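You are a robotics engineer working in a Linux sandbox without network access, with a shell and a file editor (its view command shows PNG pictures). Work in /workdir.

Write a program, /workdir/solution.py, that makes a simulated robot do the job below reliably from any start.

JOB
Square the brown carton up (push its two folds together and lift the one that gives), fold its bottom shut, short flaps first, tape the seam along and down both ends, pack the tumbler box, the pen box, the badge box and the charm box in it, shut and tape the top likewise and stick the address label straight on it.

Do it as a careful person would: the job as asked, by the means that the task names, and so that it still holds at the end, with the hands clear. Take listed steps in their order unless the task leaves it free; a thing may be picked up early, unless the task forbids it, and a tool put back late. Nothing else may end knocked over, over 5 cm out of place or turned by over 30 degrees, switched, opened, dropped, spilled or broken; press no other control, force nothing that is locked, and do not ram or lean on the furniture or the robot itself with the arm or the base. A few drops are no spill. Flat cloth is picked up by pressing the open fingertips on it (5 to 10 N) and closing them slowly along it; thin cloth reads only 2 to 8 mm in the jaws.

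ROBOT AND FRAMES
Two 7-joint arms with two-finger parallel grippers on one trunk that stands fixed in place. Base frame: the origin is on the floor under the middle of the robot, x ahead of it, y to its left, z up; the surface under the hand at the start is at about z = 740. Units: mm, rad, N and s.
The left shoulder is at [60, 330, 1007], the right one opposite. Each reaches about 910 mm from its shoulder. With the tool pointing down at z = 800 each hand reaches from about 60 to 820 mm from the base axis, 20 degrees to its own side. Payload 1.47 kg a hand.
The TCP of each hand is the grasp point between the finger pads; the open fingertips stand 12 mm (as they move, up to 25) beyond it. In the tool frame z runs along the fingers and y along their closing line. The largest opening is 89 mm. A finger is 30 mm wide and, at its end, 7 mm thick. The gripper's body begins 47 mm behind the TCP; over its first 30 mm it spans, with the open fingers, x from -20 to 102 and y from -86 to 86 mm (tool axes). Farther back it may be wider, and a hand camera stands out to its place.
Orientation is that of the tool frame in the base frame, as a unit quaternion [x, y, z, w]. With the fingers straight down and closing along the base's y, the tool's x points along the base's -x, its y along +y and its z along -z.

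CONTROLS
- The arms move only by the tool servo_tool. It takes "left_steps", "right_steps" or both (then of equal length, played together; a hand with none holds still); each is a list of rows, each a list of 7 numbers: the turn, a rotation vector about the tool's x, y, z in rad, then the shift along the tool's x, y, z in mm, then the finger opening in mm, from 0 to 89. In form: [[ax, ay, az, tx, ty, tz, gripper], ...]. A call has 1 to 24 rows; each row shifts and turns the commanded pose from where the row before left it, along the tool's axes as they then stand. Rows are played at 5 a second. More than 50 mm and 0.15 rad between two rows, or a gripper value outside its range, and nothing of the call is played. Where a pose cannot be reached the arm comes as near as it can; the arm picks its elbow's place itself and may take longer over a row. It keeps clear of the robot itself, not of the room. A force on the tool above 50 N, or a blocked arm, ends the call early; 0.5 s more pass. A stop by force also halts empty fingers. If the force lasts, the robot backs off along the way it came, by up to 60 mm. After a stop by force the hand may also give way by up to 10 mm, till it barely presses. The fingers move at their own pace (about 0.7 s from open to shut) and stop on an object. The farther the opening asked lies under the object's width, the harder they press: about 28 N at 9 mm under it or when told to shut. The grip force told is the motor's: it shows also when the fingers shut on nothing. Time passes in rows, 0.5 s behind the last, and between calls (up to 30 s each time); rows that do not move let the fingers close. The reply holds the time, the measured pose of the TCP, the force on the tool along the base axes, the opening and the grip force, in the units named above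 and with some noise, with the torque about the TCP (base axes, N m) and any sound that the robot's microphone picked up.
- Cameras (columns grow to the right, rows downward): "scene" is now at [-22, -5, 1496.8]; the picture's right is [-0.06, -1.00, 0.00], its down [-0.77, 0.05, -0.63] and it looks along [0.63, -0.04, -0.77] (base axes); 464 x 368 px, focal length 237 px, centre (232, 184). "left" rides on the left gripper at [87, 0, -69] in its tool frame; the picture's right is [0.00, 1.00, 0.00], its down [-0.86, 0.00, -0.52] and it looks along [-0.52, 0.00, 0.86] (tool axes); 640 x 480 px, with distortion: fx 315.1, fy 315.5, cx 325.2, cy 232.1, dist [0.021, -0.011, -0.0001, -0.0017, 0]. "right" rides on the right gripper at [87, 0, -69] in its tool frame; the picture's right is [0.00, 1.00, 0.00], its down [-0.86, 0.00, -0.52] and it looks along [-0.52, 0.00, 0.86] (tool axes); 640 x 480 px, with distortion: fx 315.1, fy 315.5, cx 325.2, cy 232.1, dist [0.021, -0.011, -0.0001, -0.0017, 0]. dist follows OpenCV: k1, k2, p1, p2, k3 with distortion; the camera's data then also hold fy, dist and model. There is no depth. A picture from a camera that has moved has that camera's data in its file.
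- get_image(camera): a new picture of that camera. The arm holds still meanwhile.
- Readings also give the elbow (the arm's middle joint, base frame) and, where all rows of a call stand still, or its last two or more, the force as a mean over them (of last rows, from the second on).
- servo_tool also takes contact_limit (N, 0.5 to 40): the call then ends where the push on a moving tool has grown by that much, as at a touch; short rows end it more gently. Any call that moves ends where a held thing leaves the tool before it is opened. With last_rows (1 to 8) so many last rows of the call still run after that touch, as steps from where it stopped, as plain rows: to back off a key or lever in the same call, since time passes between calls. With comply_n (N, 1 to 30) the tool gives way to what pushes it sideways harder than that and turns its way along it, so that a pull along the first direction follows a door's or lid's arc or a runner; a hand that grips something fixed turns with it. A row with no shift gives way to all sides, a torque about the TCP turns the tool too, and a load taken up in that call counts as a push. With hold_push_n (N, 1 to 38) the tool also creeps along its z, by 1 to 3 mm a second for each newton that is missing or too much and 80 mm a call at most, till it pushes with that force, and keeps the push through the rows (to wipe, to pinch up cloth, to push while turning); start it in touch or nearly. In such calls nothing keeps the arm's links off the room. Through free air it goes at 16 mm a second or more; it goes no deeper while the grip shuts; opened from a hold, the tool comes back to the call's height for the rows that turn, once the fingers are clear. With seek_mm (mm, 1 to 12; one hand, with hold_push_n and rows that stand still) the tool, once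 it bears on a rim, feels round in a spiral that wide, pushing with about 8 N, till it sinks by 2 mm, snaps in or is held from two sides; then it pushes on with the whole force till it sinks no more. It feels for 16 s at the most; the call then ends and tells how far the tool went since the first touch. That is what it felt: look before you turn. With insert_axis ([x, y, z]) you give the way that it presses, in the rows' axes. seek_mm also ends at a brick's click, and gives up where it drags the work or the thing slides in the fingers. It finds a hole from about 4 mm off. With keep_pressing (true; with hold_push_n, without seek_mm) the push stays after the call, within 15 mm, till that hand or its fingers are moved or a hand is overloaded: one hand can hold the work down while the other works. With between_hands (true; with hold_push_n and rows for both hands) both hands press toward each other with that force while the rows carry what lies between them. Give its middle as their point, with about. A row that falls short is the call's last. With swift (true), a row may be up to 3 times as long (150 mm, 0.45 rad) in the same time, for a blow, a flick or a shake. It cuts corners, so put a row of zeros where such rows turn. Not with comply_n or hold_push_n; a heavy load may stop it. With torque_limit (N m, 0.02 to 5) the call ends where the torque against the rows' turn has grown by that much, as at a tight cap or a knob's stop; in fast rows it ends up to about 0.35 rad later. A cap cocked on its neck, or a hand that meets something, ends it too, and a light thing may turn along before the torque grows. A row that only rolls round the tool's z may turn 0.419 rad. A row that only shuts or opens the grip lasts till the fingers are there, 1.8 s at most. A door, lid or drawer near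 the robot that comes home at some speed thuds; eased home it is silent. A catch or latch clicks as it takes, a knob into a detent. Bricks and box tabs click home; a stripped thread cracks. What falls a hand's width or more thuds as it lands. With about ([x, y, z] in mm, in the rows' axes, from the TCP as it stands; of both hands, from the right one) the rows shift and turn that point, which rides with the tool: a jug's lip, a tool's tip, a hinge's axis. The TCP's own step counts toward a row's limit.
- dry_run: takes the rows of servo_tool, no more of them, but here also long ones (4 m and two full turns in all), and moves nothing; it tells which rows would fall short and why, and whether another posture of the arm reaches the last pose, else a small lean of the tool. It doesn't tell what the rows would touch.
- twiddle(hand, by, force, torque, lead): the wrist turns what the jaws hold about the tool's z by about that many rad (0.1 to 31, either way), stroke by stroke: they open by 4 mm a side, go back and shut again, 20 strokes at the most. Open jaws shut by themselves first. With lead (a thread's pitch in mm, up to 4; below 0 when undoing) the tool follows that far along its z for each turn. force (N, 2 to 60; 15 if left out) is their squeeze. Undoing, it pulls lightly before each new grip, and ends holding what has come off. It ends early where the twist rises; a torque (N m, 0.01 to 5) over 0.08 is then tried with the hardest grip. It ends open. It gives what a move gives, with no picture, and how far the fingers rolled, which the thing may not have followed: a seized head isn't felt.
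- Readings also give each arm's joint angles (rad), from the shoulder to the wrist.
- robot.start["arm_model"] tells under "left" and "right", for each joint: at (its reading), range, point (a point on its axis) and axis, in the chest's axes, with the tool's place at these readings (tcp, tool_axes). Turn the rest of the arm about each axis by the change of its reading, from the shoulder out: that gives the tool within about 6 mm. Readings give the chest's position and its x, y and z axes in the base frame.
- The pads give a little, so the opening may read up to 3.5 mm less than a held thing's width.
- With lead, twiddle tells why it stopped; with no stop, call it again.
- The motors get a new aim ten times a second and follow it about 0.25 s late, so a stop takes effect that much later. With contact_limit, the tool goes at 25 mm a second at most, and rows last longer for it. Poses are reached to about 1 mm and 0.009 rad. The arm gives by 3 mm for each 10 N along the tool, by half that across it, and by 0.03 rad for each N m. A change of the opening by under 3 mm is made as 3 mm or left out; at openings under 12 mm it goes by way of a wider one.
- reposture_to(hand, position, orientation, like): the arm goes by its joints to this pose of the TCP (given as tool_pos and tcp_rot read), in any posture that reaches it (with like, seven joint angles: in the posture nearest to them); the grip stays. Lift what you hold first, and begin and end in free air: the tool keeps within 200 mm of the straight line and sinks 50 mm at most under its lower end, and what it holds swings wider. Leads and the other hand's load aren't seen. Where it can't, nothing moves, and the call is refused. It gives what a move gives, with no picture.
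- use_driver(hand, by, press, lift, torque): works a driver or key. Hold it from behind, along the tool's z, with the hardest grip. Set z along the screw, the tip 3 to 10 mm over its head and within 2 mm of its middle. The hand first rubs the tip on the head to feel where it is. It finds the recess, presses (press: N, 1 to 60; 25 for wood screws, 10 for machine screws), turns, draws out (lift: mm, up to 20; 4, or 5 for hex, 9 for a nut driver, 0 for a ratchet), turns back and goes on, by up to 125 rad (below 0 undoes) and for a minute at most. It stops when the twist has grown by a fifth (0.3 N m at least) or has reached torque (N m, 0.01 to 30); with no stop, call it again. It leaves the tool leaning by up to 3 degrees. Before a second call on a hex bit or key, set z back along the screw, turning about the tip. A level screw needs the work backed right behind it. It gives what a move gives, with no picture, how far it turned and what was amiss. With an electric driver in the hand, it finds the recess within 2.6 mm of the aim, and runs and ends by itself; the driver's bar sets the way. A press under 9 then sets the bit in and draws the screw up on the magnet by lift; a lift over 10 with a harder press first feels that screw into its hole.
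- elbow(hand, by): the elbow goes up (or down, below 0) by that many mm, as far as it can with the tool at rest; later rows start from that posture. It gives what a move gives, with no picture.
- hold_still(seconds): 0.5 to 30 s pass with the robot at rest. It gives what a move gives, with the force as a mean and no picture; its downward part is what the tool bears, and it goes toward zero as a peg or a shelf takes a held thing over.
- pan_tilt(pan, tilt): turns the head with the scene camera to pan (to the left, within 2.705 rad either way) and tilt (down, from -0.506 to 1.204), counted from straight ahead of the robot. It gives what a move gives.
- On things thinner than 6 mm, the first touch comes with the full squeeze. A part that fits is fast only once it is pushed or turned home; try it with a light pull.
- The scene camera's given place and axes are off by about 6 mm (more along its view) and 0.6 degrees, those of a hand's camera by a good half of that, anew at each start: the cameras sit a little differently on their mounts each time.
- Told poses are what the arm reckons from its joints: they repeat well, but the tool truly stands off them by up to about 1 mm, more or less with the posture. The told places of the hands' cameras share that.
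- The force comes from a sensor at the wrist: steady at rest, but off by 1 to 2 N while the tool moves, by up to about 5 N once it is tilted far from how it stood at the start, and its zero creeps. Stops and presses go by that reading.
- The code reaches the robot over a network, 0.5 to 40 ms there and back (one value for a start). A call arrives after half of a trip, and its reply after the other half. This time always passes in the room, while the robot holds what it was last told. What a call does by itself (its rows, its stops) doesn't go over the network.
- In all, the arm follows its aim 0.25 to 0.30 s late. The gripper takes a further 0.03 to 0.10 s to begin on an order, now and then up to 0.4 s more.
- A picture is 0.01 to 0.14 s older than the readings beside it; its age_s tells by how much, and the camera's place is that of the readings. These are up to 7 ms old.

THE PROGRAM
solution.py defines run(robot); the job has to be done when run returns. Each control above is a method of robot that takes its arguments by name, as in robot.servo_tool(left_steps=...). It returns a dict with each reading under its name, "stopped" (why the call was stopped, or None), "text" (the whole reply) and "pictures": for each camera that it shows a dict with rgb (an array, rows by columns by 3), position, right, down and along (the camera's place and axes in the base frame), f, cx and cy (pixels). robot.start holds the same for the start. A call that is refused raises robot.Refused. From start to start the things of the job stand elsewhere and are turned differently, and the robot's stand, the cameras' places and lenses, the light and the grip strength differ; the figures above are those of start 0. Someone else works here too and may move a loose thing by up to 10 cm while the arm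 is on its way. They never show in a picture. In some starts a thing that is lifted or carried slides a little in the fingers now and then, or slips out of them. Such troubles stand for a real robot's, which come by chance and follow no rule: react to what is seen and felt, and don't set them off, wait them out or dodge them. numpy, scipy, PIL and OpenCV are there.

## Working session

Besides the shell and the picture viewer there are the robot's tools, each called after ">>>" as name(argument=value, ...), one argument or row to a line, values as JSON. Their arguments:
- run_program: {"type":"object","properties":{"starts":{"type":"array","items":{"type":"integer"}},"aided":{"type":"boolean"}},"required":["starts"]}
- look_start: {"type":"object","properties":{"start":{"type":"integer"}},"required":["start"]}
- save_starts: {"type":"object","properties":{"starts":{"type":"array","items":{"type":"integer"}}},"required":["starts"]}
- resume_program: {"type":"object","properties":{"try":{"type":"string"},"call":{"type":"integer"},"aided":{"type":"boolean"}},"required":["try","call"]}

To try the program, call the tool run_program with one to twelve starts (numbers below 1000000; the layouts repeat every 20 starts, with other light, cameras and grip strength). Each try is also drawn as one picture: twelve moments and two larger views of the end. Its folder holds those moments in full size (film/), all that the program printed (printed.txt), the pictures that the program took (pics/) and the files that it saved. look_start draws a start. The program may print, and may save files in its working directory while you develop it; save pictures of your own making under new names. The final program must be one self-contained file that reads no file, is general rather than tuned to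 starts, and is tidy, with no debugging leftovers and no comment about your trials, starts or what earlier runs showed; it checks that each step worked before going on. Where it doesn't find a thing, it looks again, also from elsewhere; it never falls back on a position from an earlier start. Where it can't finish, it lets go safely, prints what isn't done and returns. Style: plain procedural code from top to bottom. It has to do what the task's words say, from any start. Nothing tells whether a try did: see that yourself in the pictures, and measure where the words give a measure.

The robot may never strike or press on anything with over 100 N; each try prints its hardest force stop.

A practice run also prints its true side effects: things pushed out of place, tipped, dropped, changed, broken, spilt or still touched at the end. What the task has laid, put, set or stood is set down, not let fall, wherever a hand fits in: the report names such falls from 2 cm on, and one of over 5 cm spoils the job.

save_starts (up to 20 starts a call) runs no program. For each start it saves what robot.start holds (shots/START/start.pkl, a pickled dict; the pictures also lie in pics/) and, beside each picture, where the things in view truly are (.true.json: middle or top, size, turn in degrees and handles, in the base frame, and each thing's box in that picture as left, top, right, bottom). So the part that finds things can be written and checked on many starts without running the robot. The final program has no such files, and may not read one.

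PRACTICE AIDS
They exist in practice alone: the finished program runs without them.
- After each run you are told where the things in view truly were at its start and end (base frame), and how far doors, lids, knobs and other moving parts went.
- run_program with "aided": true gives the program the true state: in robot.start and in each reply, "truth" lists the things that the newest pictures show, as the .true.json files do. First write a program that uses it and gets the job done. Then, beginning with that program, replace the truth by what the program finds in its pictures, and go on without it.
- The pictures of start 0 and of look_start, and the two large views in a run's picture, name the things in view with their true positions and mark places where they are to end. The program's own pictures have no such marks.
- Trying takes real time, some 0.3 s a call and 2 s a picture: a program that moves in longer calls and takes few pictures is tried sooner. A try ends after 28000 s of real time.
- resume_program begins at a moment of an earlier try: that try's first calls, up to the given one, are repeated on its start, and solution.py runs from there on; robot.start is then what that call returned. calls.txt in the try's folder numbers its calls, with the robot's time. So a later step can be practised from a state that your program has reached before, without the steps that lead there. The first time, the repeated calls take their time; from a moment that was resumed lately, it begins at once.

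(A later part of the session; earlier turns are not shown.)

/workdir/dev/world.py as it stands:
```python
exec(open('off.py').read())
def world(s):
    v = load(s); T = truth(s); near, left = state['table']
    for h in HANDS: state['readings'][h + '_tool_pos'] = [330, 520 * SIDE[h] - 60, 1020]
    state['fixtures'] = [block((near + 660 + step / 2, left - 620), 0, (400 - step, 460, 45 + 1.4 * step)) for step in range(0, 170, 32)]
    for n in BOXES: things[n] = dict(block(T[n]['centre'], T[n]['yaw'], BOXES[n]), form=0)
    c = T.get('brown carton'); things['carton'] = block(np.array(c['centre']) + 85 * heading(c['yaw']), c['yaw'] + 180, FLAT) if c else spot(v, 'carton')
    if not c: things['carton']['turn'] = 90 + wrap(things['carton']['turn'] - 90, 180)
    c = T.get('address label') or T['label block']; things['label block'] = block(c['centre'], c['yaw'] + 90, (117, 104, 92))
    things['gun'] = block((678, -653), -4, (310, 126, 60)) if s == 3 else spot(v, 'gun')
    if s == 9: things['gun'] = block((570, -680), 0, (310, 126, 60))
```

```bash
cd /workdir/src; cat p5_carton.py
```

```text
# ---------------------------------------------------------------- squaring the carton up

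STAND_TURN, WORK_TURN = 92, 120
INVERTED, UPRIGHT = TABLE + 188.5, TABLE + 105.5       # the shut upper face, standing on the top flaps and on the bottom


def fixed_things():
    return others('carton', *BOXES)


def erecting_pose(carton, hand, angle, squeeze, sink=0):
    """The left fingertips push the fold that stays down; the right ones lift the other fold, then pull its corner over."""
    along = heading(carton['turn'])
    lean = np.clip(angle - 25, 0, 48) if hand == 'left' else np.clip((angle - 20) * 0.6, 0, 38)
    axes = frame(-Z * cos(lean) - along * sin(lean), heading(carton['turn'] - 90))
    inward = -SIDE[hand] * (along * cos(lean) - Z * sin(lean))
    fold = 208 - 170 * (1 - cos(min(angle, 90)))
    if hand == 'left':
        height = 2.4 + 14 * sin(lean)
        bulge = (3.5 - max(0, height - 3.5) * cos(angle)) / sin(angle) if angle > 25 else 0
        return carton['at'] + (fold - squeeze + bulge) * along + height * Z - 7 * inward - 25 * axes[:, 2], axes, 0
    corner = (fold - 240 - 170 * cos(angle) - 3.5 * sin(angle) + squeeze) * along + (5 + 170 * sin(angle) - sink) * Z
    return carton['at'] + corner - 12 * inward - 15.5 * axes[:, 2], axes, 0


def erecting_path(carton, hand):
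    path = [erecting_pose(carton, hand, angle, 0) for angle in (2, 30, 60, 90) + (110, 130) * (hand == 'right')]
    first = erecting_pose(carton, hand, 2, -10)
    return [shifted(first, 50 * Z), first] + path


def squeeze_pose(hand, place, turn, roll, pitch, half):
    """The open fingertips bear on an end wall, half from the place; roll is about the line between the hands."""
    outward = SIDE[hand] * heading(turn)
    up = spin(heading(turn), roll) @ Z
    axes = frame(-outward * cos(pitch) - up * sin(pitch), up)
    return place + half * outward - 22.5 * axes[:, 2] + 12 * np.sign(pitch) * (up - axes[:, 0]), axes, 45


def air_place():
    return point(state['work place'] + [-35, 10, 0], TABLE + 215)


def standing_stages(place, turn):
    """A quarter turn that stands the lying tube on its top flaps; it is gripped 29.5 mm off its middle."""
    goal = point(state['work place'] + 29.5 * heading(STAND_TURN - 90) - 20 * X, TABLE + 136)
    return ([(point(place, TABLE + height), turn, -40, 25) for height in (118, 190)]
            + [(air_place(), STAND_TURN, roll, 25) for roll in (-40, -10, 20, 50)]
            + [(goal + height * Z, STAND_TURN, 50, 25) for height in (60, 0)])


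def swivelling_stages(place, turn):
    """Turns the standing carton to the heading in which both arms can work on it."""
    return [(point(at, TABLE + height), toward, 0, 35) for at, height, toward in (
        (place, 136, turn), (place, 166, turn), (state['work place'], 166, WORK_TURN), (state['work place'], 136, WORK_TURN))]


def flipping_stages(place, turn):
    """A half turn from the top flaps onto the taped bottom."""
    goal = point(state['work place'], TABLE + 73)
    return ([(point(place, TABLE + height), turn, 180, -35) for height in (116, 166)]
            + [(air_place(), 100, roll, np.interp(roll, [0, 40, 140, 180], [35, 20, -20, -35])) for roll in range(180, -1, -10)]
            + [(goal + height * Z, WORK_TURN, 0, 35) for height in (80, 0)])


def room_at_work_place():
    """Points that the carton and the hands take up low over the table at the work place."""
    place = state['work place']
    flip = flipping_stages(place, WORK_TURN)
    ends = [flip[0], flip[-1], standing_stages(place, WORK_TURN)[-1]]
    hands = swept([squeeze_pose(hand, *stage, half) for hand in HANDS for stage in ends for half in (115, 150)])
    return np.vstack([hands, points_of(block(place, WORK_TURN, (LENGTH + 20, WIDTH + 20, 187))),
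                      points_of(block(place - 20 * X, STAND_TURN, (LENGTH + 20, WIDTH + 20, 187))),
                      points_of(block(air_place(), 100, (LENGTH, 160, 30))) + 35 * Z])


def choose_work_place():
    costs = {}
    for x in range(470, 571, 10):
        for y in range(-260, -149, 10):
            state['work place'] = point((x, y), TABLE)
            room = gaps(room_at_work_place(), fixed_things()).min()
            too_far = stretch('right', squeeze_pose('right', point((x, y), INVERTED + 50), WORK_TURN, 0, 42, 150)) - 690
            costs[x, y] = np.hypot(x - 505, y + 230) + 10 * max(0, 25 - room, too_far, state['table'][0] + 125 - x)
    state['work place'] = point(min(costs, key=costs.get), TABLE)


def tube_of(carton):
    return carton['at'] - 85 * heading(carton['turn'])


def room_for_erecting(carton):
    grips = [squeeze_pose(hand, *standing_stages(tube_of(carton), carton['turn'])[0], half) for hand in HANDS for half in (115, 150)]
    return swept(filled_in(erecting_path(carton, 'left')) + filled_in(erecting_path(carton, 'right')) + grips)


def can_erect(carton, margin):
    stages = standing_stages(tube_of(carton), carton['turn'])
    return (gaps(room_for_erecting(carton), fixed_things()).min() > 3
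            and all(on_table(erecting_pose(carton, hand, 2, 0)[0], 20) and reachable(hand, erecting_path(carton, hand), margin)
                    and reachable(hand, [squeeze_pose(hand, *stage, 115) for stage in stages], margin) for hand in HANDS))


def dragging_paths(way):
    """For each hand, the poses of fingertips that press on the flat carton all the way, as far apart as can be."""
    choices = {hand: [] for hand in HANDS}
    for hand in HANDS:
        for local in [np.array([a, b, 8]) for a in range(-180, 181, 60) for b in range(-110, 111, 55)]:
            places = [stage['at'] + spin(Z, stage['turn']) @ local for stage in way]
            side = unit(point(np.mean(places, axis=0) - shoulder(hand), 0))
            path = [tips_on(place, Z, frame(-Z + 0.45 * side, side), 0) for place in places]
            if (all(on_table(place, 25) and 320 < stretch(hand, pose) < 670 for place, pose in zip(places, path))
                    and clearance(path, fixed_things()) > 15):
                choices[hand].append(path)
    pairs = [(min(a[0][1] - b[0][1] for a, b in zip(left, right)), left, right) for left in choices['left'] for right in choices['right']]
    pairs = [pair for pair in pairs if pair[0] > 150]
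    best = max(pairs, key=lambda pair: np.linalg.norm(pair[1][0][0] - pair[2][0][0]), default=None)
    return best and dict(zip(HANDS, best[1:]))


def plan_drag(carton):
    """The shortest slide and turn to a place where the carton can be squared up, else a part of that turn."""
    near = state['table'][0]
    turns = sorted({carton['turn'] + np.clip(wrap(turn - carton['turn']), -70, 70) for turn in range(70, 121, 10)})
    goals = [block((x, y), turn, FLAT) for x in np.arange(near + 130, near + 280, 20) for y in range(-360, -139, 20) for turn in turns]
    goals.sort(key=lambda goal: np.linalg.norm(goal['at'] - carton['at']) + 2 * abs(goal['turn'] - carton['turn']))
    room = min(15, gaps(points_of(carton), fixed_things()).min() - 1)
    for margin, goal in itertools.product((0.15, 0.1), goals):
        way = [block(carton['at'] + share * (goal['at'] - carton['at']), carton['turn'] + share * (goal['turn'] - carton['turn']), FLAT)
               for share in np.linspace(0, 1, 9)]
        if gaps(np.vstack([points_of(stage) for stage in way]), fixed_things()).min() < room:
            continue
        paths = dragging_paths(way)
        if paths and (abs(goal['turn'] - 95) > 30 or all(can_erect(dict(goal, turn=goal['turn'] + more), margin) for more in (8, -8, 0))):
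            return way, paths
    raise RuntimeError('the flat carton cannot be brought within reach of both hands')


def line_up_carton():
    """Clears the room for the work, and drags the flat carton round if it lies badly for the two hands."""
    for drags in range(6):
        carton = things['carton']
        if can_erect(carton, 0.08 if drags else 0.15):
            clear_work_room(np.vstack([room_at_work_place(), room_for_erecting(carton), points_of(carton)]))
            return
        way, paths = plan_drag(carton)
        clear_work_room(np.vstack([room_at_work_place(), room_for_erecting(way[-1]), *map(points_of, way)]))
        for hand in HANDS:
            insist(travel(hand, shifted(paths[hand][0], 30 * Z), *paths[hand]))
        for hand in HANDS:
            bear_down(hand, paths[hand][0], 13)
        move({hand: [shifted(pose, aim(hand)[0] - paths[hand][0][0]) for pose in paths[hand]] for hand in HANDS}, step=10)
        for hand in HANDS:
            back_off(hand, shifted(aim(hand), 100 * Z))
        find_flat_carton()
    raise RuntimeError('the flat carton could not be lined up')


def lying_form(angle):
    """The tube on its long wall, with its short walls raised by that angle."""
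    shift = -170 * cos(angle) * X
    bottom = cuboid((LENGTH, 272, 0)) - shift / 2
    return (LENGTH + abs(shift[0]), 272, WIDTH), [(np.vstack([bottom, bottom + shift + WIDTH * sin(angle) * Z]), 1)]


def raise_fold(carton):
    """Pushes the two folds together and lifts the right one; False if it did not come up."""
    def pose_of(hand, *stage):
        return erecting_pose(carton, hand, *stage)
    for hand in HANDS:
        insist(travel(hand, *erecting_path(carton, hand)))
    stopped = (both(pose_of, (2, -10), contact_limit=10)
               or both(pose_of, (2, 8), (2.5, 16), (3.5, 16), (5, 15), (7, 13), (10, 10), (14, 7), (20, 5), step=4))
    if not stopped and force('right') @ heading(carton['turn']) < -2.5:
        return not both(pose_of, *[(angle, 4 if angle < 70 else 3) for angle in range(30, 91, 10)], step=12)
    for hand in HANDS:
        back_off(hand, shifted(aim(hand), 20 * SIDE[hand] * heading(carton['turn'])), shifted(aim(hand), 120 * Z))
    return False


def square_up():
    for _ in range(4):
        line_up_carton()
        carton = things['carton']
        find_flat_carton()
        if np.linalg.norm(things['carton']['at'] - carton['at']) < 15:
            carton = things['carton']
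            if raise_fold(carton):
                break
            find_flat_carton()
    else:
        raise RuntimeError('the carton did not open')
    along = heading(carton['turn'])
    things['carton'] = block(tube_of(carton), carton['turn'], (LENGTH, 272, WIDTH))
    go('right', erecting_pose(carton, 'right', 90, 3, 3))
    back_off('left', shifted(aim('left'), 10 * along + 25 * Z), shifted(aim('left'), 110 * along + 200 * Z))
    go('right', *[erecting_pose(carton, 'right', angle, 1, 3) for angle in (100, 110, 120, 129)], step=10)
    wait(15)       # the creases take a set while they are bent past square
    go('right', *[erecting_pose(carton, 'right', angle, -2, -2) for angle in range(120, 69, -10)], step=12)
    back_off('right', shifted(aim('right'), 60 * Z - 50 * along))
    angles = (90, 80, 100, 68, 50, 10)
    state['carton forms'] = [lying_form(angle) for angle in angles]
    find('carton')
    things['carton']['turn'] = 90 + wrap(things['carton']['turn'] - 90, 180)
    if angles[things['carton']['form']] < 60:
        raise RuntimeError('the carton did not stay square')


def persist(step, *arguments):
    """Runs a step on the carton. If it fails with the carton standing, looks at it anew and runs the step again."""
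    for attempts_left in (2, 1, 0):
        try:
            return step(*arguments)
        except RuntimeError as trouble:
            if not attempts_left or state.get('carton held'):
                raise
            print('A step is tried again: %s.' % trouble)
        for hand in HANDS:
            back_off(hand, shifted(aim(hand), 100 * Z))
        find_carton()


def turn_carton(stages_from, form):
    """Squeezes the carton between both hands, carries it through the stages and sets it down."""
    def pose_of(hand, stage, half=115, height=0):
        return shifted(squeeze_pose(hand, *stage, half), height * Z)
    stages = stages_from(things['carton']['at'], things['carton']['turn'])
    bring_both(pose_of, (stages[0], 150, 15), *[(stage,) for stage in stages], (stages[-1], 150, 15))
    stopped = both(pose_of, (stages[0], 140)) or both(pose_of, (stages[0],), step=4)
    if stopped or min(SIDE[hand] * force(hand) @ heading(stages[0][1]) for hand in HANDS) < 7:
        release_carton()
        raise RuntimeError('the hands found no hold on the carton')
    state['carton held'] = True
    insist(both(pose_of, *[(stage,) for stage in stages[1:-1]], (stages[-1], 115, 18), step=20, twist=5))
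    both(pose_of, (stages[-1], 115, -4), step=2, contact_limit=4)
    release_carton()
    state['carton forms'] = [form]
    things['carton'] = block(*stages[-1][:2], form[0])


def release_carton():
    line = unit(point(aim('left')[0] - aim('right')[0], 0))
    for distance, step in ((14, 3), (22, 20)):
        move({hand: [shifted(aim(hand), distance * SIDE[hand] * line)] for hand in HANDS}, step=step)
    state['carton held'] = False


def find_carton():
    view = find('carton')
    things['carton']['turn'] = WORK_TURN + wrap(things['carton']['turn'] - WORK_TURN, 180)
    return view


def open_form(height, filling):
    """The carton with its upper flaps standing; what shows inside it, up to the height filling, does not count."""
    return (LENGTH, WIDTH, height), [(cuboid((LENGTH - 6, WIDTH - 6, height)), 1), (cuboid((LENGTH - 7, WIDTH - 7, filling)), 0)]


def stand_carton():
    persist(turn_carton, standing_stages, open_form(271, 0))
    things['carton']['at'] = state['work place'] - 20 * X
    persist(turn_carton, swivelling_stages, open_form(271, 0))
    find_carton()
    true_up_camera()


def flip_carton():
    persist(turn_carton, flipping_stages, open_form(188, 60))
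    find_carton()


# ---------------------------------------------------------------- folding the flaps

def pitched(outward, pitch):
    """Tool axes for a hand that comes from outward, pointing down by pitch, with its camera up."""
    return frame(-outward * cos(pitch) - Z * sin(pitch), Z * cos(pitch) - outward * sin(pitch))


def fold_short_flaps(top):
    """Both hands bend the short flaps past level and hold them there, so that they stay low."""
    def pose_of(hand, angle, gap=0):
        outward = SIDE[hand] * heading(things['carton']['turn'])
        along, normal = Z * cos(angle) - outward * sin(angle), outward * cos(angle) + Z * sin(angle)
        place = in_carton(121.7 * SIDE[hand], 0, top - 5.5) + 55 * along + (1.75 + gap) * normal
        return tips_on(place, normal, pitched(outward, np.interp(angle, [0, 90, 135], [42, 50, 62])), 50)
    bring_both(pose_of, (0, 25), (0,), (45,), (90,), (110,), (50,), (40, 100))
    stopped = both(pose_of, (0, 5)) or both(pose_of, *[(angle,) for angle in range(10, 91, 10)], step=12)
    down = not stopped and all(force(hand)[2] < 14 for hand in HANDS)
    if down:
        both(pose_of, (100,), (110,), step=5, contact_limit=8)
        wait(12)
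    both(pose_of, *[(angle, 3) for angle in range(100, 49, -10)], step=12)
    both(pose_of, (40, 100))
    if not down:
        raise RuntimeError('the short flaps would not go down')


def edge_pose(hand, top, angle, lift=0):
    """The fingertips bear on the free edge of a long flap: the left ones on the near flap, the right ones on the far one."""
    along, across = heading(things['carton']['turn']), heading(things['carton']['turn'] - 90)
    place, lean = (100, -0.65) if hand == 'left' else (-40, 0.2)
    depth = np.interp(angle, [0, 3, 8, 20, 30, 45, 60, 90], [2.5, 5, 7, 7, 5, 3.2, 2.5, 2])
    edge = in_carton(place, -SIDE[hand] * (86.7 - 85 * sin(angle) + 1.75 * cos(angle)), top - 1.8 + 85 * cos(angle) + 1.75 * sin(angle))
    return tips_on(edge + (lift - depth) * Z, Z, frame(-Z + lean * along, across), 0)


def fold_long_flaps(top):
    """While the right hand keeps the short flaps down, the left folds the near flap; then the right folds the far one."""
    angles = (0, 3, 8, 14, 20, 30, 45, 60, 75, 90)
    paths = {hand: [edge_pose(hand, top, 0, 15)] + [edge_pose(hand, top, angle) for angle in angles] for hand in HANDS}
    keep_down = [(in_carton(0, 35, top + height), frame(-Z, heading(things['carton']['turn'] - 90)), 89) for height in (125, 50, 1.5)]
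    insist(travel('right', *keep_down, keep_down[0], *paths['right']))
    insist(travel('left', *paths['left']))
    insist(go('right', keep_down[1]) or go('right', keep_down[2], step=8))
    for hand in HANDS:
        insist(go(hand, *paths[hand], step=6))
        if force(hand)[2] > 15:
            raise RuntimeError('a long flap would not go down')
        if hand == 'left':
            back_off('right', opened(keep_down[0], 40), edge_pose('right', top, 0, 25))
        wait(5)
        back_off(hand, *[edge_pose(hand, top, angle, 6) for angle in (80, 65, 50, 40)], edge_pose(hand, top, 40, 70))


def folded_form(top):
    """The carton with its long flaps sprung half open again."""
    height = top - TABLE
    flaps = [np.vstack([cuboid((240, 0, 0), (0, 87 * side), height), cuboid((240, 0, 0), (0, 20 * side), height + 52)])
             for side in (-1, 1)]
    return (LENGTH, WIDTH, height + 60), [(part, 1) for part in [cuboid((LENGTH, WIDTH, height - 2))] + flaps]


def fold_flaps(top):
    persist(fold_short_flaps, top)
    persist(fold_long_flaps, top)
    state['carton forms'] = [folded_form(top)]
    find_carton()
```

```bash
cd /workdir/src; cat p6_tape.py p7_label.py d0_debug.py
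```

```text
# ---------------------------------------------------------------- taping

GUN_TILT = 43       # of the fingers from the normal of the gun's side; the handle then rests against the palm
GRIPPING_POSTURE = np.array([-0.6, -0.3, 0.1, 2.4, 0.9, 0.7, 1.7])
TAPING_POSTURE = np.array([1.6, -1.6, -1.45, 1.5, -0.5, 1.2, -0.25])       # the elbow out to the right
ROLLER = 11         # its radius
PUSH = 10           # on the roller


def gun_pose(roller, ahead, up):
    """The hand on the gun's handle, from the roller's place, the way that the gun points, and the side of its roll."""
    side = np.cross(ahead, up)
    return roller - 187 * ahead + 33.5 * up + side, frame(ahead * sin(GUN_TILT) - side * cos(GUN_TILT), -ahead), 0


def resting_gun_pose(gun):
    ahead, up = heading(gun['turn']), heading(gun['turn'] + 90)
    return gun_pose(gun['at'] + 141.5 * ahead - 50.5 * up + 31.5 * Z, ahead, up)


def carrying_pose():
    """The gun still on its side, high up to the right of the carton."""
    return gun_pose(np.array([640, -600, 1020]), X, Y)


def taping_pose(along, height, angle):
    """The roller at a place over the seam, with the gun at an angle to the seam."""
    seam = heading(things['carton']['turn'])
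    return gun_pose(in_carton(along, 0, height), -seam * cos(angle) - Z * sin(angle), Z * cos(angle) - seam * sin(angle))


def hovering_pose(top, angle):
    """The gun well above the right end of the carton, turned about the grip."""
    return taping_pose(-170 - 190 * cos(angle + 10), top + 260 - 190 * sin(angle + 10), angle)


def taping_stages(top):
    """The roller's way up the right end, along the seam and down the left end: place, height, gun angle, face's slope.

    The gun points into each face, since a push across it would pry the jaws open.
    """
    end = LENGTH / 2 + ROLLER
    return ([(-end, top - depth, 143, 180) for depth in (48, 34, 20, 8)]
            + [(along, top + ROLLER, np.interp(along, [-120, 0, 120], [108, 88, 50]), 90) for along in np.linspace(-114, 114, 11)]
            + [(end, top - depth, 12, 0) for depth in (6, 20, 34, 48)])


def approach_path(top):
    along, height, angle, _ = taping_stages(top)[0]
    return [hovering_pose(top, angle), taping_pose(along - 30, top + 30, angle), taping_pose(along - 30, height, angle)]


def leaving_path(top, along, height, angle):
    """Off the face that the roller is on, and up."""
    away = np.sign(along) * (height < top)
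    return [taping_pose(along + 18 * away, height + 15 * (not away), angle), taping_pose(along + 25 * away, top + 90, angle)]


def stroke_path(top):
    stages = [stage[:3] for stage in taping_stages(top)]
    return approach_path(top) + [taping_pose(*stage) for stage in stages] + leaving_path(top, *stages[-1])


def has_gun():
    """A twist can wedge the handle, so that the jaws stand wider than it is."""
    return 18 < reading('right', 'width') < 45 and reading('right', 'finger_force') > 8


def take_gun():
    """Grips the gun by its handle, coming down behind the roll, and lifts it."""
    for _ in range(4):
        find('gun')
        rest = opened(resting_gun_pose(things['gun']), 56)
        ready = shifted(over(rest, 20), 125 * Z)
        swing_like('right', carrying_pose(), GRIPPING_POSTURE)
        insist(travel('right', ready, rest, raised('right', rest, 1000), carrying_pose()))
        found = spot(picture('right'), 'gun')
        if not found or np.linalg.norm(found['at'] - things['gun']['at']) > 20:
            continue
        if not (go('right', shifted(ready, -85 * Z), step=25) or go('right', over(rest, 20), rest, contact_limit=8)):
            set_jaws('right', 0)
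            state.setdefault('gun home', things['gun'])
            if holds('right', 23) and not go('right', shifted(aim('right'), 50 * Z), step=8) and holds('right', 23):
                body = np.vstack([points_of(part) for part in parts_of('gun', things.pop('gun'))])
                state['load']['right'] = (body - rest[0]) @ rest[1]
                return
        set_jaws('right', 56)
        back_off('right', over(aim('right'), 20), ready)
    raise RuntimeError('the tape gun could not be picked up')


def lay_gun_down():
    """Lays the gun where it was taken from, if it is still in the hand."""
    rest = resting_gun_pose(state['gun home'])
    if has_gun():
        swing_like('right', carrying_pose(), GRIPPING_POSTURE)
        above = [raised('right', rest, 1000), shifted(rest, 60 * Z)]
        stopped = travel('right', *above, rest) or go('right', above[1], step=30)
        insist(has_gun() and stopped)
    if has_gun():
        lower('right', rest)
    release('right', 56)
    things['gun'] = state['gun home']
    back_off('right', over(aim('right'), 20), raised('right', over(aim('right'), 20), 950))


def keep_gun_at_home():
    """Looks whether the gun lies where it belongs, and brings it there if it slipped from the hand."""
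    for _ in range(3):
        find('gun')
        gun, home = things['gun'], state['gun home']
        if np.linalg.norm(gun['at'] - home['at']) < 25 and abs(wrap(gun['turn'] - home['turn'])) < 15:
            return state.pop('gun home')
        take_gun()
        lay_gun_down()
    raise RuntimeError('the tape gun could not be put back')


def holding_pose(top):
    return tips_on(in_carton(75, 66, top), Z, pitched(heading(things['carton']['turn'] - 40), 35), 0)


def bridge_flaps(top):
    """The left fingertips press both long flaps shut, one on each side of the seam."""
    seam = heading(things['carton']['turn'])
    path = [tips_on(in_carton(70, 0, top + height), Z, pitched(seam, pitch), 76)
            for height, pitch in ((85, 60), (0, 60), (-5, 48), (-8, 35))]
    make_way('left', *path)
    insist(travel('left', *path, holding_pose(top), shifted(holding_pose(top), 120 * Z)))
    set_elbow('left', 1300)
    insist(go('left', *path[1:], step=7, twist=4))
    if bear_down('left', shifted(path[-1], 8 * Z), 23) > 7:
        raise RuntimeError('the flaps do not lie flat')


def hold_beside_seam(top):
    """The left fingertips leave the seam to the gun and hold the carton down by its far flap."""
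    pose = holding_pose(top)
    back_off('left', shifted(aim('left'), 35 * Z))
    insist(go('left', opened(shifted(pose, 35 * Z), 76), shifted(pose, 25 * Z)))
    bear_down('left', pose, 22)


def push_on(normal):
    return (force('right') - state['tare']) @ normal


def roll(stages, extra):
    """Rolls along one face with an even push. Gives the depth, beyond the arm's give, that this took."""
    seam = heading(things['carton']['turn'])
    for along, height, angle, slope in stages:
        normal = seam * cos(slope) + Z * sin(slope)
        give = 0.7 + 1.1 * sin(angle + 10 - slope) ** 2       # mm per N
        state['roller at'] = along, height, angle
        for _ in range(5):
            insist(go('right', shifted(taping_pose(along, height, angle), -(PUSH * give + extra) * normal), step=6, twist=3))
            missing = PUSH - push_on(normal)
            if reading('right', 'width') > 23.5:
                missing = min(missing, 0)
            extra = np.clip(extra + 0.7 * missing * give, -10, 20)
            if missing < 1.5:
                break
    return extra


def round_corner(along, height, angle):
    """Carries the last push on toward an edge, so that the roller goes over it by itself."""
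    pressed = aim('right')[0] - taping_pose(*state['roller at'])[0]
    state['roller at'] = along, height, angle
    insist(go('right', shifted(taping_pose(along, height, angle), pressed), step=4, twist=3))


def poise_gun(top):
    """Brings the gun over the right end, in the posture in which the arm can make the whole stroke."""
    hover = approach_path(top)[0]
    entry = shifted(hover, np.array([0, -120, 0]))
    insist(go('right', raised('right', aim('right'), 1000), carrying_pose(), step=30))
    if not swing_like('right', entry, TAPING_POSTURE):
        insist(change_posture('right', [entry, *stroke_path(top)], []))
    insist(go('right', entry, hover))
    set_elbow('right', 1075)
    wait(0.5)
    state['tare'] = force('right')      # the gun's weight, and the sensor's zero at this tilt


def run_tape(top):
    """The roller comes clear of each edge before it is pushed onto the next face; pushed into an edge it would jam."""
    stages = taping_stages(top)
    insist(go('right', *approach_path(top), step=25))
    roll(stages[:4], -8)
    for height in range(2, 30, 5):
        round_corner(stages[0][0], top + height, 135)
        if height > ROLLER and push_on(-heading(things['carton']['turn'])) < 2:
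            break
    insist(go('right', taping_pose(stages[4][0], top + max(height, ROLLER + 4), stages[4][2]), step=6, twist=3))
    extra = roll(stages[4:10], -2)
    hold_beside_seam(top)
    roll(stages[10:-4], extra)
    round_corner(LENGTH / 2 + 6, top + ROLLER, 32)
    along, height, angle, _ = stages[-4]
    insist(go('right', taping_pose(along + 8, top + 3, 22), taping_pose(along + 8, height, angle), step=4, twist=3))
    roll(stages[-4:], -2)


def lift_gun(top):
    """Draws the gun off the carton, which cuts the tape, and takes it back level, under the left arm."""
    if 'roller at' in state:
        along, height, angle = state.pop('roller at')
        if back_off('right', *leaving_path(top, along, height, angle)):
            go('right', shifted(aim('right'), 120 * Z))
        go('right', taping_pose(min(along, -60), top + 90, angle), hovering_pose(top, 60))


def tape_share(view, places):
    """The share of these places in line with the seam at which the tape stands out from the card beside it."""
    across = heading(things['carton']['turn'] - 90)
    points = np.array([[place + offset * across for offset in (-12, -6, 6, 12, -56, -46, 46, 56)] for place in places])
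    saturation, value = (np.median(sample(view, view[key], points).reshape(-1, 2, 4), axis=2) for key in ('saturation', 'value'))
    return np.mean((saturation[:, 0] > saturation[:, 1] + 0.08) | (value[:, 0] > 1.12 * value[:, 1]))


def is_taped(top):
    """Looks at the seam and at both ends."""
    size = (LENGTH, WIDTH, top - TABLE)
    state['carton forms'] = [(size, [(cuboid(size), 1), (cuboid((LENGTH - 20, 56, 0), foot=size[2]), 0)])]
    if tape_share(find_carton(), [in_carton(along, 0, top) for along in range(-110, 111, 10)]) < 0.7:
        things['carton']['size'][2] += 60
        return False
    for hand, aside in (('right', 85), ('left', -40)):
        tail = [in_carton(SIDE[hand] * LENGTH / 2, 0, top - depth) for depth in range(12, 41, 4)]
        if tape_share(look(hand, tail[-1], 260, 45, aside), tail) < 0.7:
            return False
    return True


def tape_seam(top):
    for _ in range(3):
        persist(bridge_flaps, top)
        things['carton']['size'][2] = top - TABLE
        take_gun()
        try:
            poise_gun(top)
            run_tape(top)
        except RuntimeError as trouble:
            print('A stroke of tape was broken off: %s.' % trouble)
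        lift_gun(top)
        lay_gun_down()
        back_off('left', shifted(aim('left'), 100 * Z))
        keep_gun_at_home()
        if is_taped(top):
            return
    raise RuntimeError('the tape does not run along the seam and down both ends')


# ---------------------------------------------------------------- the label

def pinch_pose(tips, pointing, pitch, camera_side, opening):
    """The jaws one above the other, with the fingers pointing that way and down by pitch."""
    axes = frame(heading(pointing) * cos(pitch) - Z * sin(pitch), heading(pointing + 90 * camera_side))
    return tips - 25 * axes[:, 2], axes, opening


def laying_pose(camera_side, height, pitch, back=0, opening=0):
    return pinch_pose(in_carton(42 + back, 41, UPRIGHT + height), things['carton']['turn'] - 180, pitch, camera_side, opening)


def take_label():
    """Pinches the end of the label that stands out over its block; gives the side on which the camera then is."""
    for _ in range(4):
        find('label block')
        stand = things['label block']
        pointing = wrap(stand['turn'], 180)
        end = stand['at'] + 90 * Z - 42 * heading(pointing)
        paths = {side: [pinch_pose(end - back * heading(pointing), pointing, 0, side, 24) for back in (50, 0)] for side in (-1, 1)}
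        sides = [side for side in paths if clearance(paths[side], others('label block')) > 10 and reachable('left', paths[side])]
        if not sides:
            break
        ready, pinch = paths[sides[0]]
        insist(travel('left', ready, pinch))
        if go('left', pinch, step=10, contact_limit=6):
            back_off('left', ready)
            continue
        set_jaws('left', 0)
        go('left', opened(shifted(pinch, 50 * Z), 0), step=5)
        state['load']['left'] = np.array([[x, y, 125] for x in (-38, 38) for y in (-50, 50)])
        return sides[0]
    raise RuntimeError('the label could not be taken')


def label_on_carton():
    """Where the label lies on the carton, seen from above, or None."""
    view = look('right', in_carton(0, 0, UPRIGHT), 280)
    found = match(view, 'label', [[(cuboid((*LABEL, 0), foot=UPRIGHT - TABLE), 1)]], in_carton(0, 41, TABLE), [things['carton']['turn']])
    return found if found['seen'] > 0.3 and gaps(found['at'][None] + Z, [things['carton']])[0] < 0 else None


def lay_label(side):
    """Lowers the label till its free end lies on the carton, and draws the jaws off its other end."""
    make_way('left', laying_pose(side, 100, 38))
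    insist(travel('left', laying_pose(side, 100, 38), laying_pose(side, 16, 38), laying_pose(side, 16, 42, 50)))
    insist(go('left', laying_pose(side, 16, 38), step=8))
    go('left', laying_pose(side, 17, 42, 0, 10))
    go('left', laying_pose(side, 17, 42, 50, 10), step=5)
    state['load']['left'] = ()
    back_off('left', shifted(aim('left'), 80 * Z))


def rub_label(label):
    """Presses it on all over, from its middle outward."""
    lengthwise = heading(things['carton']['turn'] + wrap(label['turn'] - things['carton']['turn'], 180))
    poses = [tips_on(point(label['at'] + along * lengthwise, UPRIGHT), Z, pitched(lengthwise, 65), opening)
             for opening in (14, 50) for along in (0, -24, -48, 24, 48)]
    make_way('left', *poses)
    insist(travel('left', shifted(poses[0], 15 * Z), *poses))
    for pose in poses:
        insist(go('left', shifted(pose, 15 * Z)))
        bear_down('left', shifted(pose, -3 * Z), 9)
        back_off('left', shifted(pose, 15 * Z))
    back_off('left', shifted(aim('left'), 80 * Z))


def stick_label():
    for _ in range(3):
        lay_label(take_label())
        label = label_on_carton()
        if label:
            rub_label(label)
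            label = label_on_carton()
            if not label or abs(wrap(label['turn'] - things['carton']['turn'], 90)) > 6:
                raise RuntimeError('the label does not lie straight on the carton')
            return
    raise RuntimeError('the label did not stay on the carton')


# ---------------------------------------------------------------- development only
import json, time, sys, traceback
np.set_printoptions(precision=1, suppress=True, linewidth=200)
LOG = open('log.txt', 'w')
TRUE = {}
def log(*a):
    print('%.0f' % state['readings'].get('clock', 0), *a, file=LOG, flush=True)
def save(camera, name):
    c = state['robot'].get_image(camera=camera)['pictures'][camera]
    cv2.imwrite(name + '.png', c['rgb'][..., ::-1])
    json.dump({k: (v.tolist() if hasattr(v, 'tolist') else v) for k, v in c.items() if k != 'rgb'}, open(name + '.json', 'w'))
_move, _change_posture, _spot, _picture = move, change_posture, spot, picture
def caller():
    f = sys._getframe(2); names = []
    while f and len(names) < 2:
        if f.f_code.co_name not in ('go', 'move', '<lambda>', 'both', 'wrapped', '<listcomp>'): names.append(f.f_code.co_name)
        f = f.f_back
    return '<'.join(names)
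def move(paths, *a, **k):
    if len(a) > 2: log('RESUMED', state['readings']['stopped'][:70], *[force(h) for h in paths])
    r = _move(paths, *a, **k)
    log(caller(), *['%s %s F%s w%.1f' % (h[0], measured(h)[0].round().astype(int), force(h), reading(h, 'width')) + (' g%.0f' % reading(h, 'finger_force') if 'gun home' in state and h == 'right' else '') for h in paths], state['sounds'][-1].strip().split('\n')[0][:40], ('STOP ' + r[:110]) if r else '')
    if r and 'short' in r: log('   joints', [reading(h, 'joint angles').round(2).tolist() for h in paths], [p[-1][0] for p in paths.values()], state['readings']['text'].split('head pan')[-1][20:250].strip())
    return r
def change_posture(hand, path, tried):
    q = reading(hand, 'joint angles'); r = _change_posture(hand, path, tried); log('POSTURE', hand, q, reading(hand, 'joint angles'), r or ''); return r
COUNT = [0]
def picture(camera):
    robot = state['robot']
    class Spy:
        def get_image(self, camera):
            r = robot.get_image(camera=camera); c = r['pictures'][camera]; COUNT[0] += 1; name = 'v%02d' % COUNT[0]
            cv2.imwrite(name + '.png', c['rgb'][..., ::-1])
            json.dump(dict({k: (v.tolist() if hasattr(v, 'tolist') else v) for k, v in c.items() if k != 'rgb'}, camera=camera), open(name + '.json', 'w'))
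            TRUE.clear(); TRUE.update({t['name'].replace('brown carton ', ''): t for t in r.get('truth', [])})
            return r
    state['robot'] = Spy()
    try: return _picture(camera)
    finally: state['robot'] = robot
def spot(view, name):
    f = _spot(view, name); t = TRUE.get({'gun': 'blue tape gun'}.get(name, name)); s = ''
    if t and 'centre' in t: s = 'true %s %s' % (t['centre'], t['yaw'])
    if name == 'carton' and 'left wall' in TRUE and 'right wall' in TRUE and 'brown carton' in TRUE:
        s = 'true %s %s ' % ((np.array(TRUE['left wall']['centre']) + TRUE['right wall']['centre']) / 2, TRUE['brown carton']['yaw'] + 180) + ' '.join('%s=%.0f' % (''.join(w[0] if w != 'back' else 'k' for w in n.split()), t['now']) for n, t in sorted(TRUE.items()) if 'now' in t)
    log('SPOT v%02d' % COUNT[0], name, f and '%s %.1f form %d %s' % (f['at'][:2], f['turn'], f['form'], 'clear' if f['clear'] else 'UNCLEAR'), s)
    return f
def traced(f):
    def wrapped(*a, **k):
        log('==', f.__name__, *[x for x in a if isinstance(x, (str, int, float, tuple)) and len(str(x)) < 40])
        try: r = f(*a, **k)
        except Exception as e: log('RAISED', f.__name__, repr(e)[:200], '' if isinstance(e, RuntimeError) else traceback.format_exc()); raise
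        if isinstance(r, (bool, np.bool_, float)): log('   ->', f.__name__, r if isinstance(r, (bool, np.bool_)) else round(r, 1))
        if f.__name__ in KEEP: dump(f.__name__)
        return r
    return wrapped
KEEP = ('survey', 'choose_work_place', 'square_up', 'stand_carton', 'fold_flaps', 'tape_seam', 'flip_carton', 'pack_boxes', 'pack', 'stick_label')
def dump(name):
    wait(0.5)
    d = {k: v for k, v in state.items() if k not in ('robot', 'readings', 'sounds', 'work room', 'fixtures')}
    import pickle; pickle.dump((d, things, state['fixtures']), open('at%04.0f_%s.pkl' % (state['readings']['clock'], name), 'wb'))
for n in KEEP + ('plan_drag', 'raise_fold', 'turn_carton', 'true_up_camera', 'fold_short_flaps', 'fold_long_flaps', 'bridge_flaps', 'take_gun', 'run_tape', 'poise_gun', 'lay_gun_down', 'keep_gun_at_home', 'hold_beside_seam', 'roll', 'lift_gun', 'move_aside', 'carry', 'seize', 'lower', 'bear_down', 'inside', 'tape_share', 'is_taped', 'lay_label', 'rub_label', 'push_to_near_wall', 'take_label', 'let_go'):
    globals()[n] = traced(globals()[n])

def restore(robot, data):
    import pickle, base64
    d, t, f = pickle.loads(base64.b64decode(data))
    state.update(d); state.update(robot=robot, readings=dict(robot.start), sounds=[], fixtures=f); things.update(t)
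    state['work room'] = np.zeros((1, 3))
_match = match
def match(view, name, *a):
    f = _match(view, name, *a)
    if name == 'label': log('LABEL v%02d' % COUNT[0], f, TRUE.get('address label'))
    return f
_set_elbow = set_elbow
def set_elbow(hand, height):
    e = reading(hand, 'elbow'); _set_elbow(hand, height); log('ELBOW', hand, e, reading(hand, 'elbow'), reading(hand, 'joint angles').round(2).tolist())
_swing_like = swing_like
def swing_like(hand, pose, posture):
    q = reading(hand, 'joint angles'); r = _swing_like(hand, pose, posture); log('SWING', hand, q, reading(hand, 'joint angles'), r); return r

def snap(tag, *cameras):
    for camera in cameras:
        r = state['robot'].get_image(camera=camera); cv2.imwrite('s%04.0f_%s_%s.png' % (state['readings']['clock'], tag, camera), r['pictures'][camera]['rgb'][..., ::-1])
        for t in r.get('truth', []):
            if 'label' in t['name']: log('TRUTH', tag, {k: v for k, v in t.items() if k not in ('box',)})
def snapped(f, *cameras):
    def wrapped(*a, **k):
        r = f(*a, **k); snap('label', *cameras); return r
    return wrapped
for n in ('take_label', 'lay_label'):
    globals()[n] = snapped(globals()[n], 'left', 'scene')
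_can_follow = can_follow
def can_follow(hand, path):
    e = ease(hand, reading(hand, 'joint angles')[None], [aim(hand), *path])[0]
    t = state['robot'].dry_run(**{hand + '_steps': rows_of([aim(hand), *path])[:24]})['text']; ok = e > 0.03 and 'fall short' not in t
    if not ok: log('CANNOT', hand, 'ease %.2f' % e, reading(hand, 'joint angles').round(2).tolist(), len(path), t[:220].replace('\n', ' | '))
    return ok
```

```bash
cd /workdir; ls runs | tail -14; cat dev/all.sh; cat dev/fake.py | head -150; grep -n "square_up\|SPOT.*carton\|RAISED\|STOP" runs/046_start109/log.txt | head -50
```

```text
045_start38
045_start39
046_start100
046_start101
046_start102
046_start103
046_start104
046_start105
046_start106
046_start107
046_start108
046_start109
046_start111
046_start112
#!/bin/bash
cd /workdir/dev; export OMP_NUM_THREADS=1; (python3 fake.py 0 1 2 3 4 5 6 7 8 9 > ../tmp/f0.txt 2>&1 &  python3 fake.py 10 11 12 13 14 15 16 17 18 19 > ../tmp/f1.txt 2>&1; wait); cat ../tmp/f0.txt ../tmp/f1.txt | sed 's/The carton is packed, taped and labelled./OK/; s/Not done.*//; s/the \(left\|right\) arm/\1/g; s/change_posture/cp/g' | grep -v "^   sim" | cut -c1-400
exec(open('world.py').read())
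import copy, traceback
REAL = dict(globals())
class Kin:
    class Refused(Exception): pass
    def __init__(s, start):
        s.start = start; s.q = {h: np.array(start[h + '_joint angles'], float)[None] for h in HANDS}; s.w = {h: 89 for h in HANDS}; s.t = 0; s.cmd = {}
    def reply(s):
        r = {'stopped': None, 'text': '', 'clock': s.t}
        for h in HANDS:
            p, a, j, _ = arm_chain(h, s.q[h])
            r.update({h + '_tool_pos': p[0], h + '_tcp_rot': Rotation.from_matrix(a[0]).as_quat(), h + '_joint angles': s.q[h][0], h + '_elbow': j[0, 3],
                      h + '_contact_force': np.zeros(3), h + '_width': s.w[h], h + '_finger_force': 20})
        return r
    def servo_tool(s, left_steps=None, right_steps=None, **k):
        for h, rows in (('left', left_steps), ('right', right_steps)):
            if not rows: continue
            assert len(rows) <= 24
            p, a, _, _ = arm_chain(h, s.q[h]); p, a = p[0], a[0]
            for r in rows:
                assert np.linalg.norm(r[:3]) <= 0.15 and np.linalg.norm(r[3:6]) <= 50 and 0 <= r[6] <= 89, r
                p = p + a @ r[3:6]; a = a @ Rotation.from_rotvec(r[:3]).as_matrix(); s.w[h] = r[6]
                s.q[h], miss, _ = solve_arm(h, (p, a), s.q[h], 4)
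        s.t += 0.2 * len(left_steps or right_steps) + 0.6
        return s.reply()
    def elbow(s, hand, by): return s.reply()
    def dry_run(s, **k):
        rows = list(k.values())[0]; r = np.array(rows); assert 0 < len(rows) <= 24 and np.linalg.norm(r[:, :3], axis=1).sum() < 12 and np.linalg.norm(r[:, 3:6], axis=1).sum() < 3900
        return {"text": ""}
    def hold_still(s, seconds): s.t += seconds; return s.reply()
    def reposture_to(s, hand, position, like, orientation): s.q[hand] = np.array(like)[None]; s.t += 4; print('P' + hand[0], end=' '); return s.reply()
_move = move
def move(paths, *a, **k):
    r = _move(paths, *a, **k)
    if r: print('[%s: %s]' % ('<'.join(f.name for f in traceback.extract_stack()[-2:-6:-1] if f.name != 'go'), r), end=' ')
    return r
_cp = change_posture
def change_posture(*a):
    n = len(a[2]); r = _cp(*a)
    if len(a[2]) == n: r0, r = r, 'no posture'
    else: r0 = r
    if r and 'no posture' in r: print('[%s: %s]' % ('<'.join(f.name for f in traceback.extract_stack()[-3:-6:-1]), r), end=' ')
    if r and 'no posture' in r and os.environ.get('V'):
        hand, path, _ = a; print('\n  at', aim(hand)[0], reading(hand, 'joint angles'), 'clear now %.0f' % clearance([aim(hand)], others(), state['load'][hand]), 'to', path[0][0], len(path))
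        height = max(TABLE + max(170, things['carton']['size'][2]) + 100, TABLE + 100 + np.linalg.norm(np.reshape(state['load'][hand], (-1, 3)), axis=1).max(initial=0))
        print('  path alone %.2f' % max(postures_for(hand, path, 200)[1], default=-9))
        for entry in [raised(hand, path[0], height), raised(hand, (np.array([380, 400 * SIDE[hand], height]), *path[0][1:]), height)]:
            q, sc = postures_for(hand, way_over(hand, entry, path[0]) + path[1:]); print('  entry', entry[0], len(q), (sc > 0.05).sum(), 'best %.2f' % max(sc, default=-9), 'swing', sorted(round(swing_room(hand, x)) for x in q[sc > 0.05])[-4:])
    return r0
def picture(c): return None
def spot(view, name): return dict(copy.deepcopy(things[name]), clear=True, form=0) if name != 'carton' else dict(things[name], size=np.array(state['carton forms'][0][0], float), clear=True, form=0)
def find_flat_carton():
    if 'goal' in state: things['carton'] = state.pop('goal')
    state['carton forms'] = [solid(FLAT)]; find('carton')
_pd = plan_drag
def plan_drag(c): w, p = _pd(c); state['goal'] = w[-1]; print('drag', end=' '); return w, p
def holds(h, w): return True
def has_gun(): return True
_sl = swing_like
def swing_like(*a):
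    r = _sl(*a)
    if not r: print('[no room for swing_like<%s]' % sys._getframe(1).f_code.co_name, reading('right', 'joint angles'), aim('right')[0], swing_room('right', solve_arm('right', a[1], a[2][None], 30)[0][0]), things['carton']['size'], end=' ')
    return r
def push_on(*a): return PUSH if sys._getframe(1).f_code.co_name == 'roll' else 0
def tape_share(*a): return 1
def sample(*a): return np.array([99])
def coloured(*a): return 0
def match(view, name, shapes, at, turns): return dict(at=at, turn=turns[0], seen=1)
def bear_down(h, pose, n): go(h, pose); return 0
def lower(h, pose): go(h, pose); return 0
def force(h):
    n = sys._getframe(1).f_code.co_name, sys._getframe(2).f_code.co_name
    return -5 * heading(things['carton']['turn']) if 'raise_fold' in n else 10 * SIDE[h] * Y if 'turn_carton' in n else np.zeros(3)
def survey(): [park(h) for h in HANDS]
_carry = carry
def carry(name, hand, *a): print('%s:%s' % (hand[0], name[:3]), end=' '); return _carry(name, hand, *a)
_begin = begin
FAKE = dict(globals())
for s in map(int, sys.argv[1:]):
    DROOP = 12 * (s % 2); begin = _begin
    globals().update({n: REAL[n] for n in ('picture', 'spot', 'sample', 'coloured', 'match')}); world(s); globals().update({n: FAKE[n] for n in ('picture', 'spot', 'sample', 'coloured', 'match')}); t0 = time.time(); k = Kin(state['robot'].start); state['robot'] = k; state['readings'].update(k.reply()); state['aim'] = {h: (*measured(h)[:2], 89) for h in HANDS}
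    for key in ('gun home', 'roller at', 'goal', 'carton held'): state.pop(key, None)
    def begin(r): pass
    print(s, end=': '); run(k); print('   sim %.0f cpu %.0f' % (k.t, time.time() - t0), flush=True)
5:11 SPOT v01 carton [ 502.9 -328.1] 105.4 form 0 clear 
15:20 SPOT v03 carton [ 508.3 -326.3] 104.9 form 0 clear 
29:35 == square_up
44:55 lower<carry l [476  30 769] F[0.  0.3 0.1] w31.2  STOP stopped in row 10 (left hand): the force on the tool changed by as much as was asked; the commanded pose now l
53:72 SPOT v11 carton [ 509.1 -325.5] 104.6 form 0 clear 
57:82 raise_fold<square_up l [ 452 -108  768] F[0.2 0.1 0.2] w0.0 r [ 566 -542  768] F[0.2 0.  0.1] w0.0  
58:88 raise_fold<square_up l [ 460 -126  768] F[-2.6 10.   3.4] w0.0 r [ 562 -534  822] F[ 2.3 -7.8  0.5] w0.0  
59:92 raise_fold<square_up l [ 493 -266  765] F[ 0.1  1.  -0.5] w0.0 r [ 561 -521  936] F[ 1.3 -0.5  1.4] w0.0  
61:93 square_up<run r [ 561 -521  934] F[ 1.1 -0.5  3.2] w0.0  
62:94 back_off<square_up l [ 491 -255  790] F[ 0.2 -0.1 -0.1] w0.0  
63:96 back_off<square_up l [ 466 -159  965] F[ 0.6  0.  -0.2] w0.0  
64:99 square_up<run r [ 533 -418  895] F[1.7 1.4 2.3] w0.0  
65:118 square_up<run r [ 563 -530  934] F[-2.1 -0.5 10.5] w0.0  
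66:120 back_off<square_up r [ 574 -576  986] F[0.6 0.7 0.2] w0.0  
69:126 SPOT v12 carton [ 538.4 -440.5] 105.3 form 2 clear true [ 528.5 -418.   828. ] 104.0 kbf=0 ktf=0 kw=97 lbf=-0 ltf=-0 lw=83 rbf=0 rtf=0 rw=83
74:150 change_posture<change_posture r [ 463 -494 1229] F[ 0.  -1.4  0.3] w44.9  STOP the right arm fell short
77:169 change_posture<change_posture r [ 463 -494 1230] F[ 0.2 -1.   0.8] w44.9  STOP the right arm fell short
80:188 change_posture<change_posture r [ 464 -494 1230] F[ 0.1 -1.   0.5] w44.9  STOP the right arm fell short
83:207 change_posture<change_posture r [ 464 -494 1230] F[ 0.  -1.1  0.3] w44.9  STOP the right arm fell short
86:207 RAISED turn_carton RuntimeError('a move was stopped: the right arm fell short') 
88:210 back_off<persist r [ 464 -494 1230] F[ 0.  -1.2  0.3] w44.9  STOP the right arm fell short
90:211 back_off<persist r [ 464 -494 1230] F[ 0.1 -1.2  0.3] w44.9  STOP the right arm fell short
97:221 SPOT v13 carton [ 526.6 -393.1] 105.2 form 3 clear true [ 528.5 -418.   828. ] 104.0 kbf=0 ktf=0 kw=97 lbf=-0 ltf=-0 lw=83 rbf=0 rtf=0 rw=83
105:240 RAISED turn_carton RuntimeError('the hands found no hold on the carton') 
110:252 SPOT v14 carton [ 600.  -368.1] 86.2 form 4 UNCLEAR 
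112:255 SPOT v15 carton [ 606.  -365.2] 85.5 form 4 clear 
125:282 RAISED turn_carton RuntimeError('the hands found no hold on the carton') 
126:282 RAISED stand_carton RuntimeError('the hands found no hold on the carton') 
```

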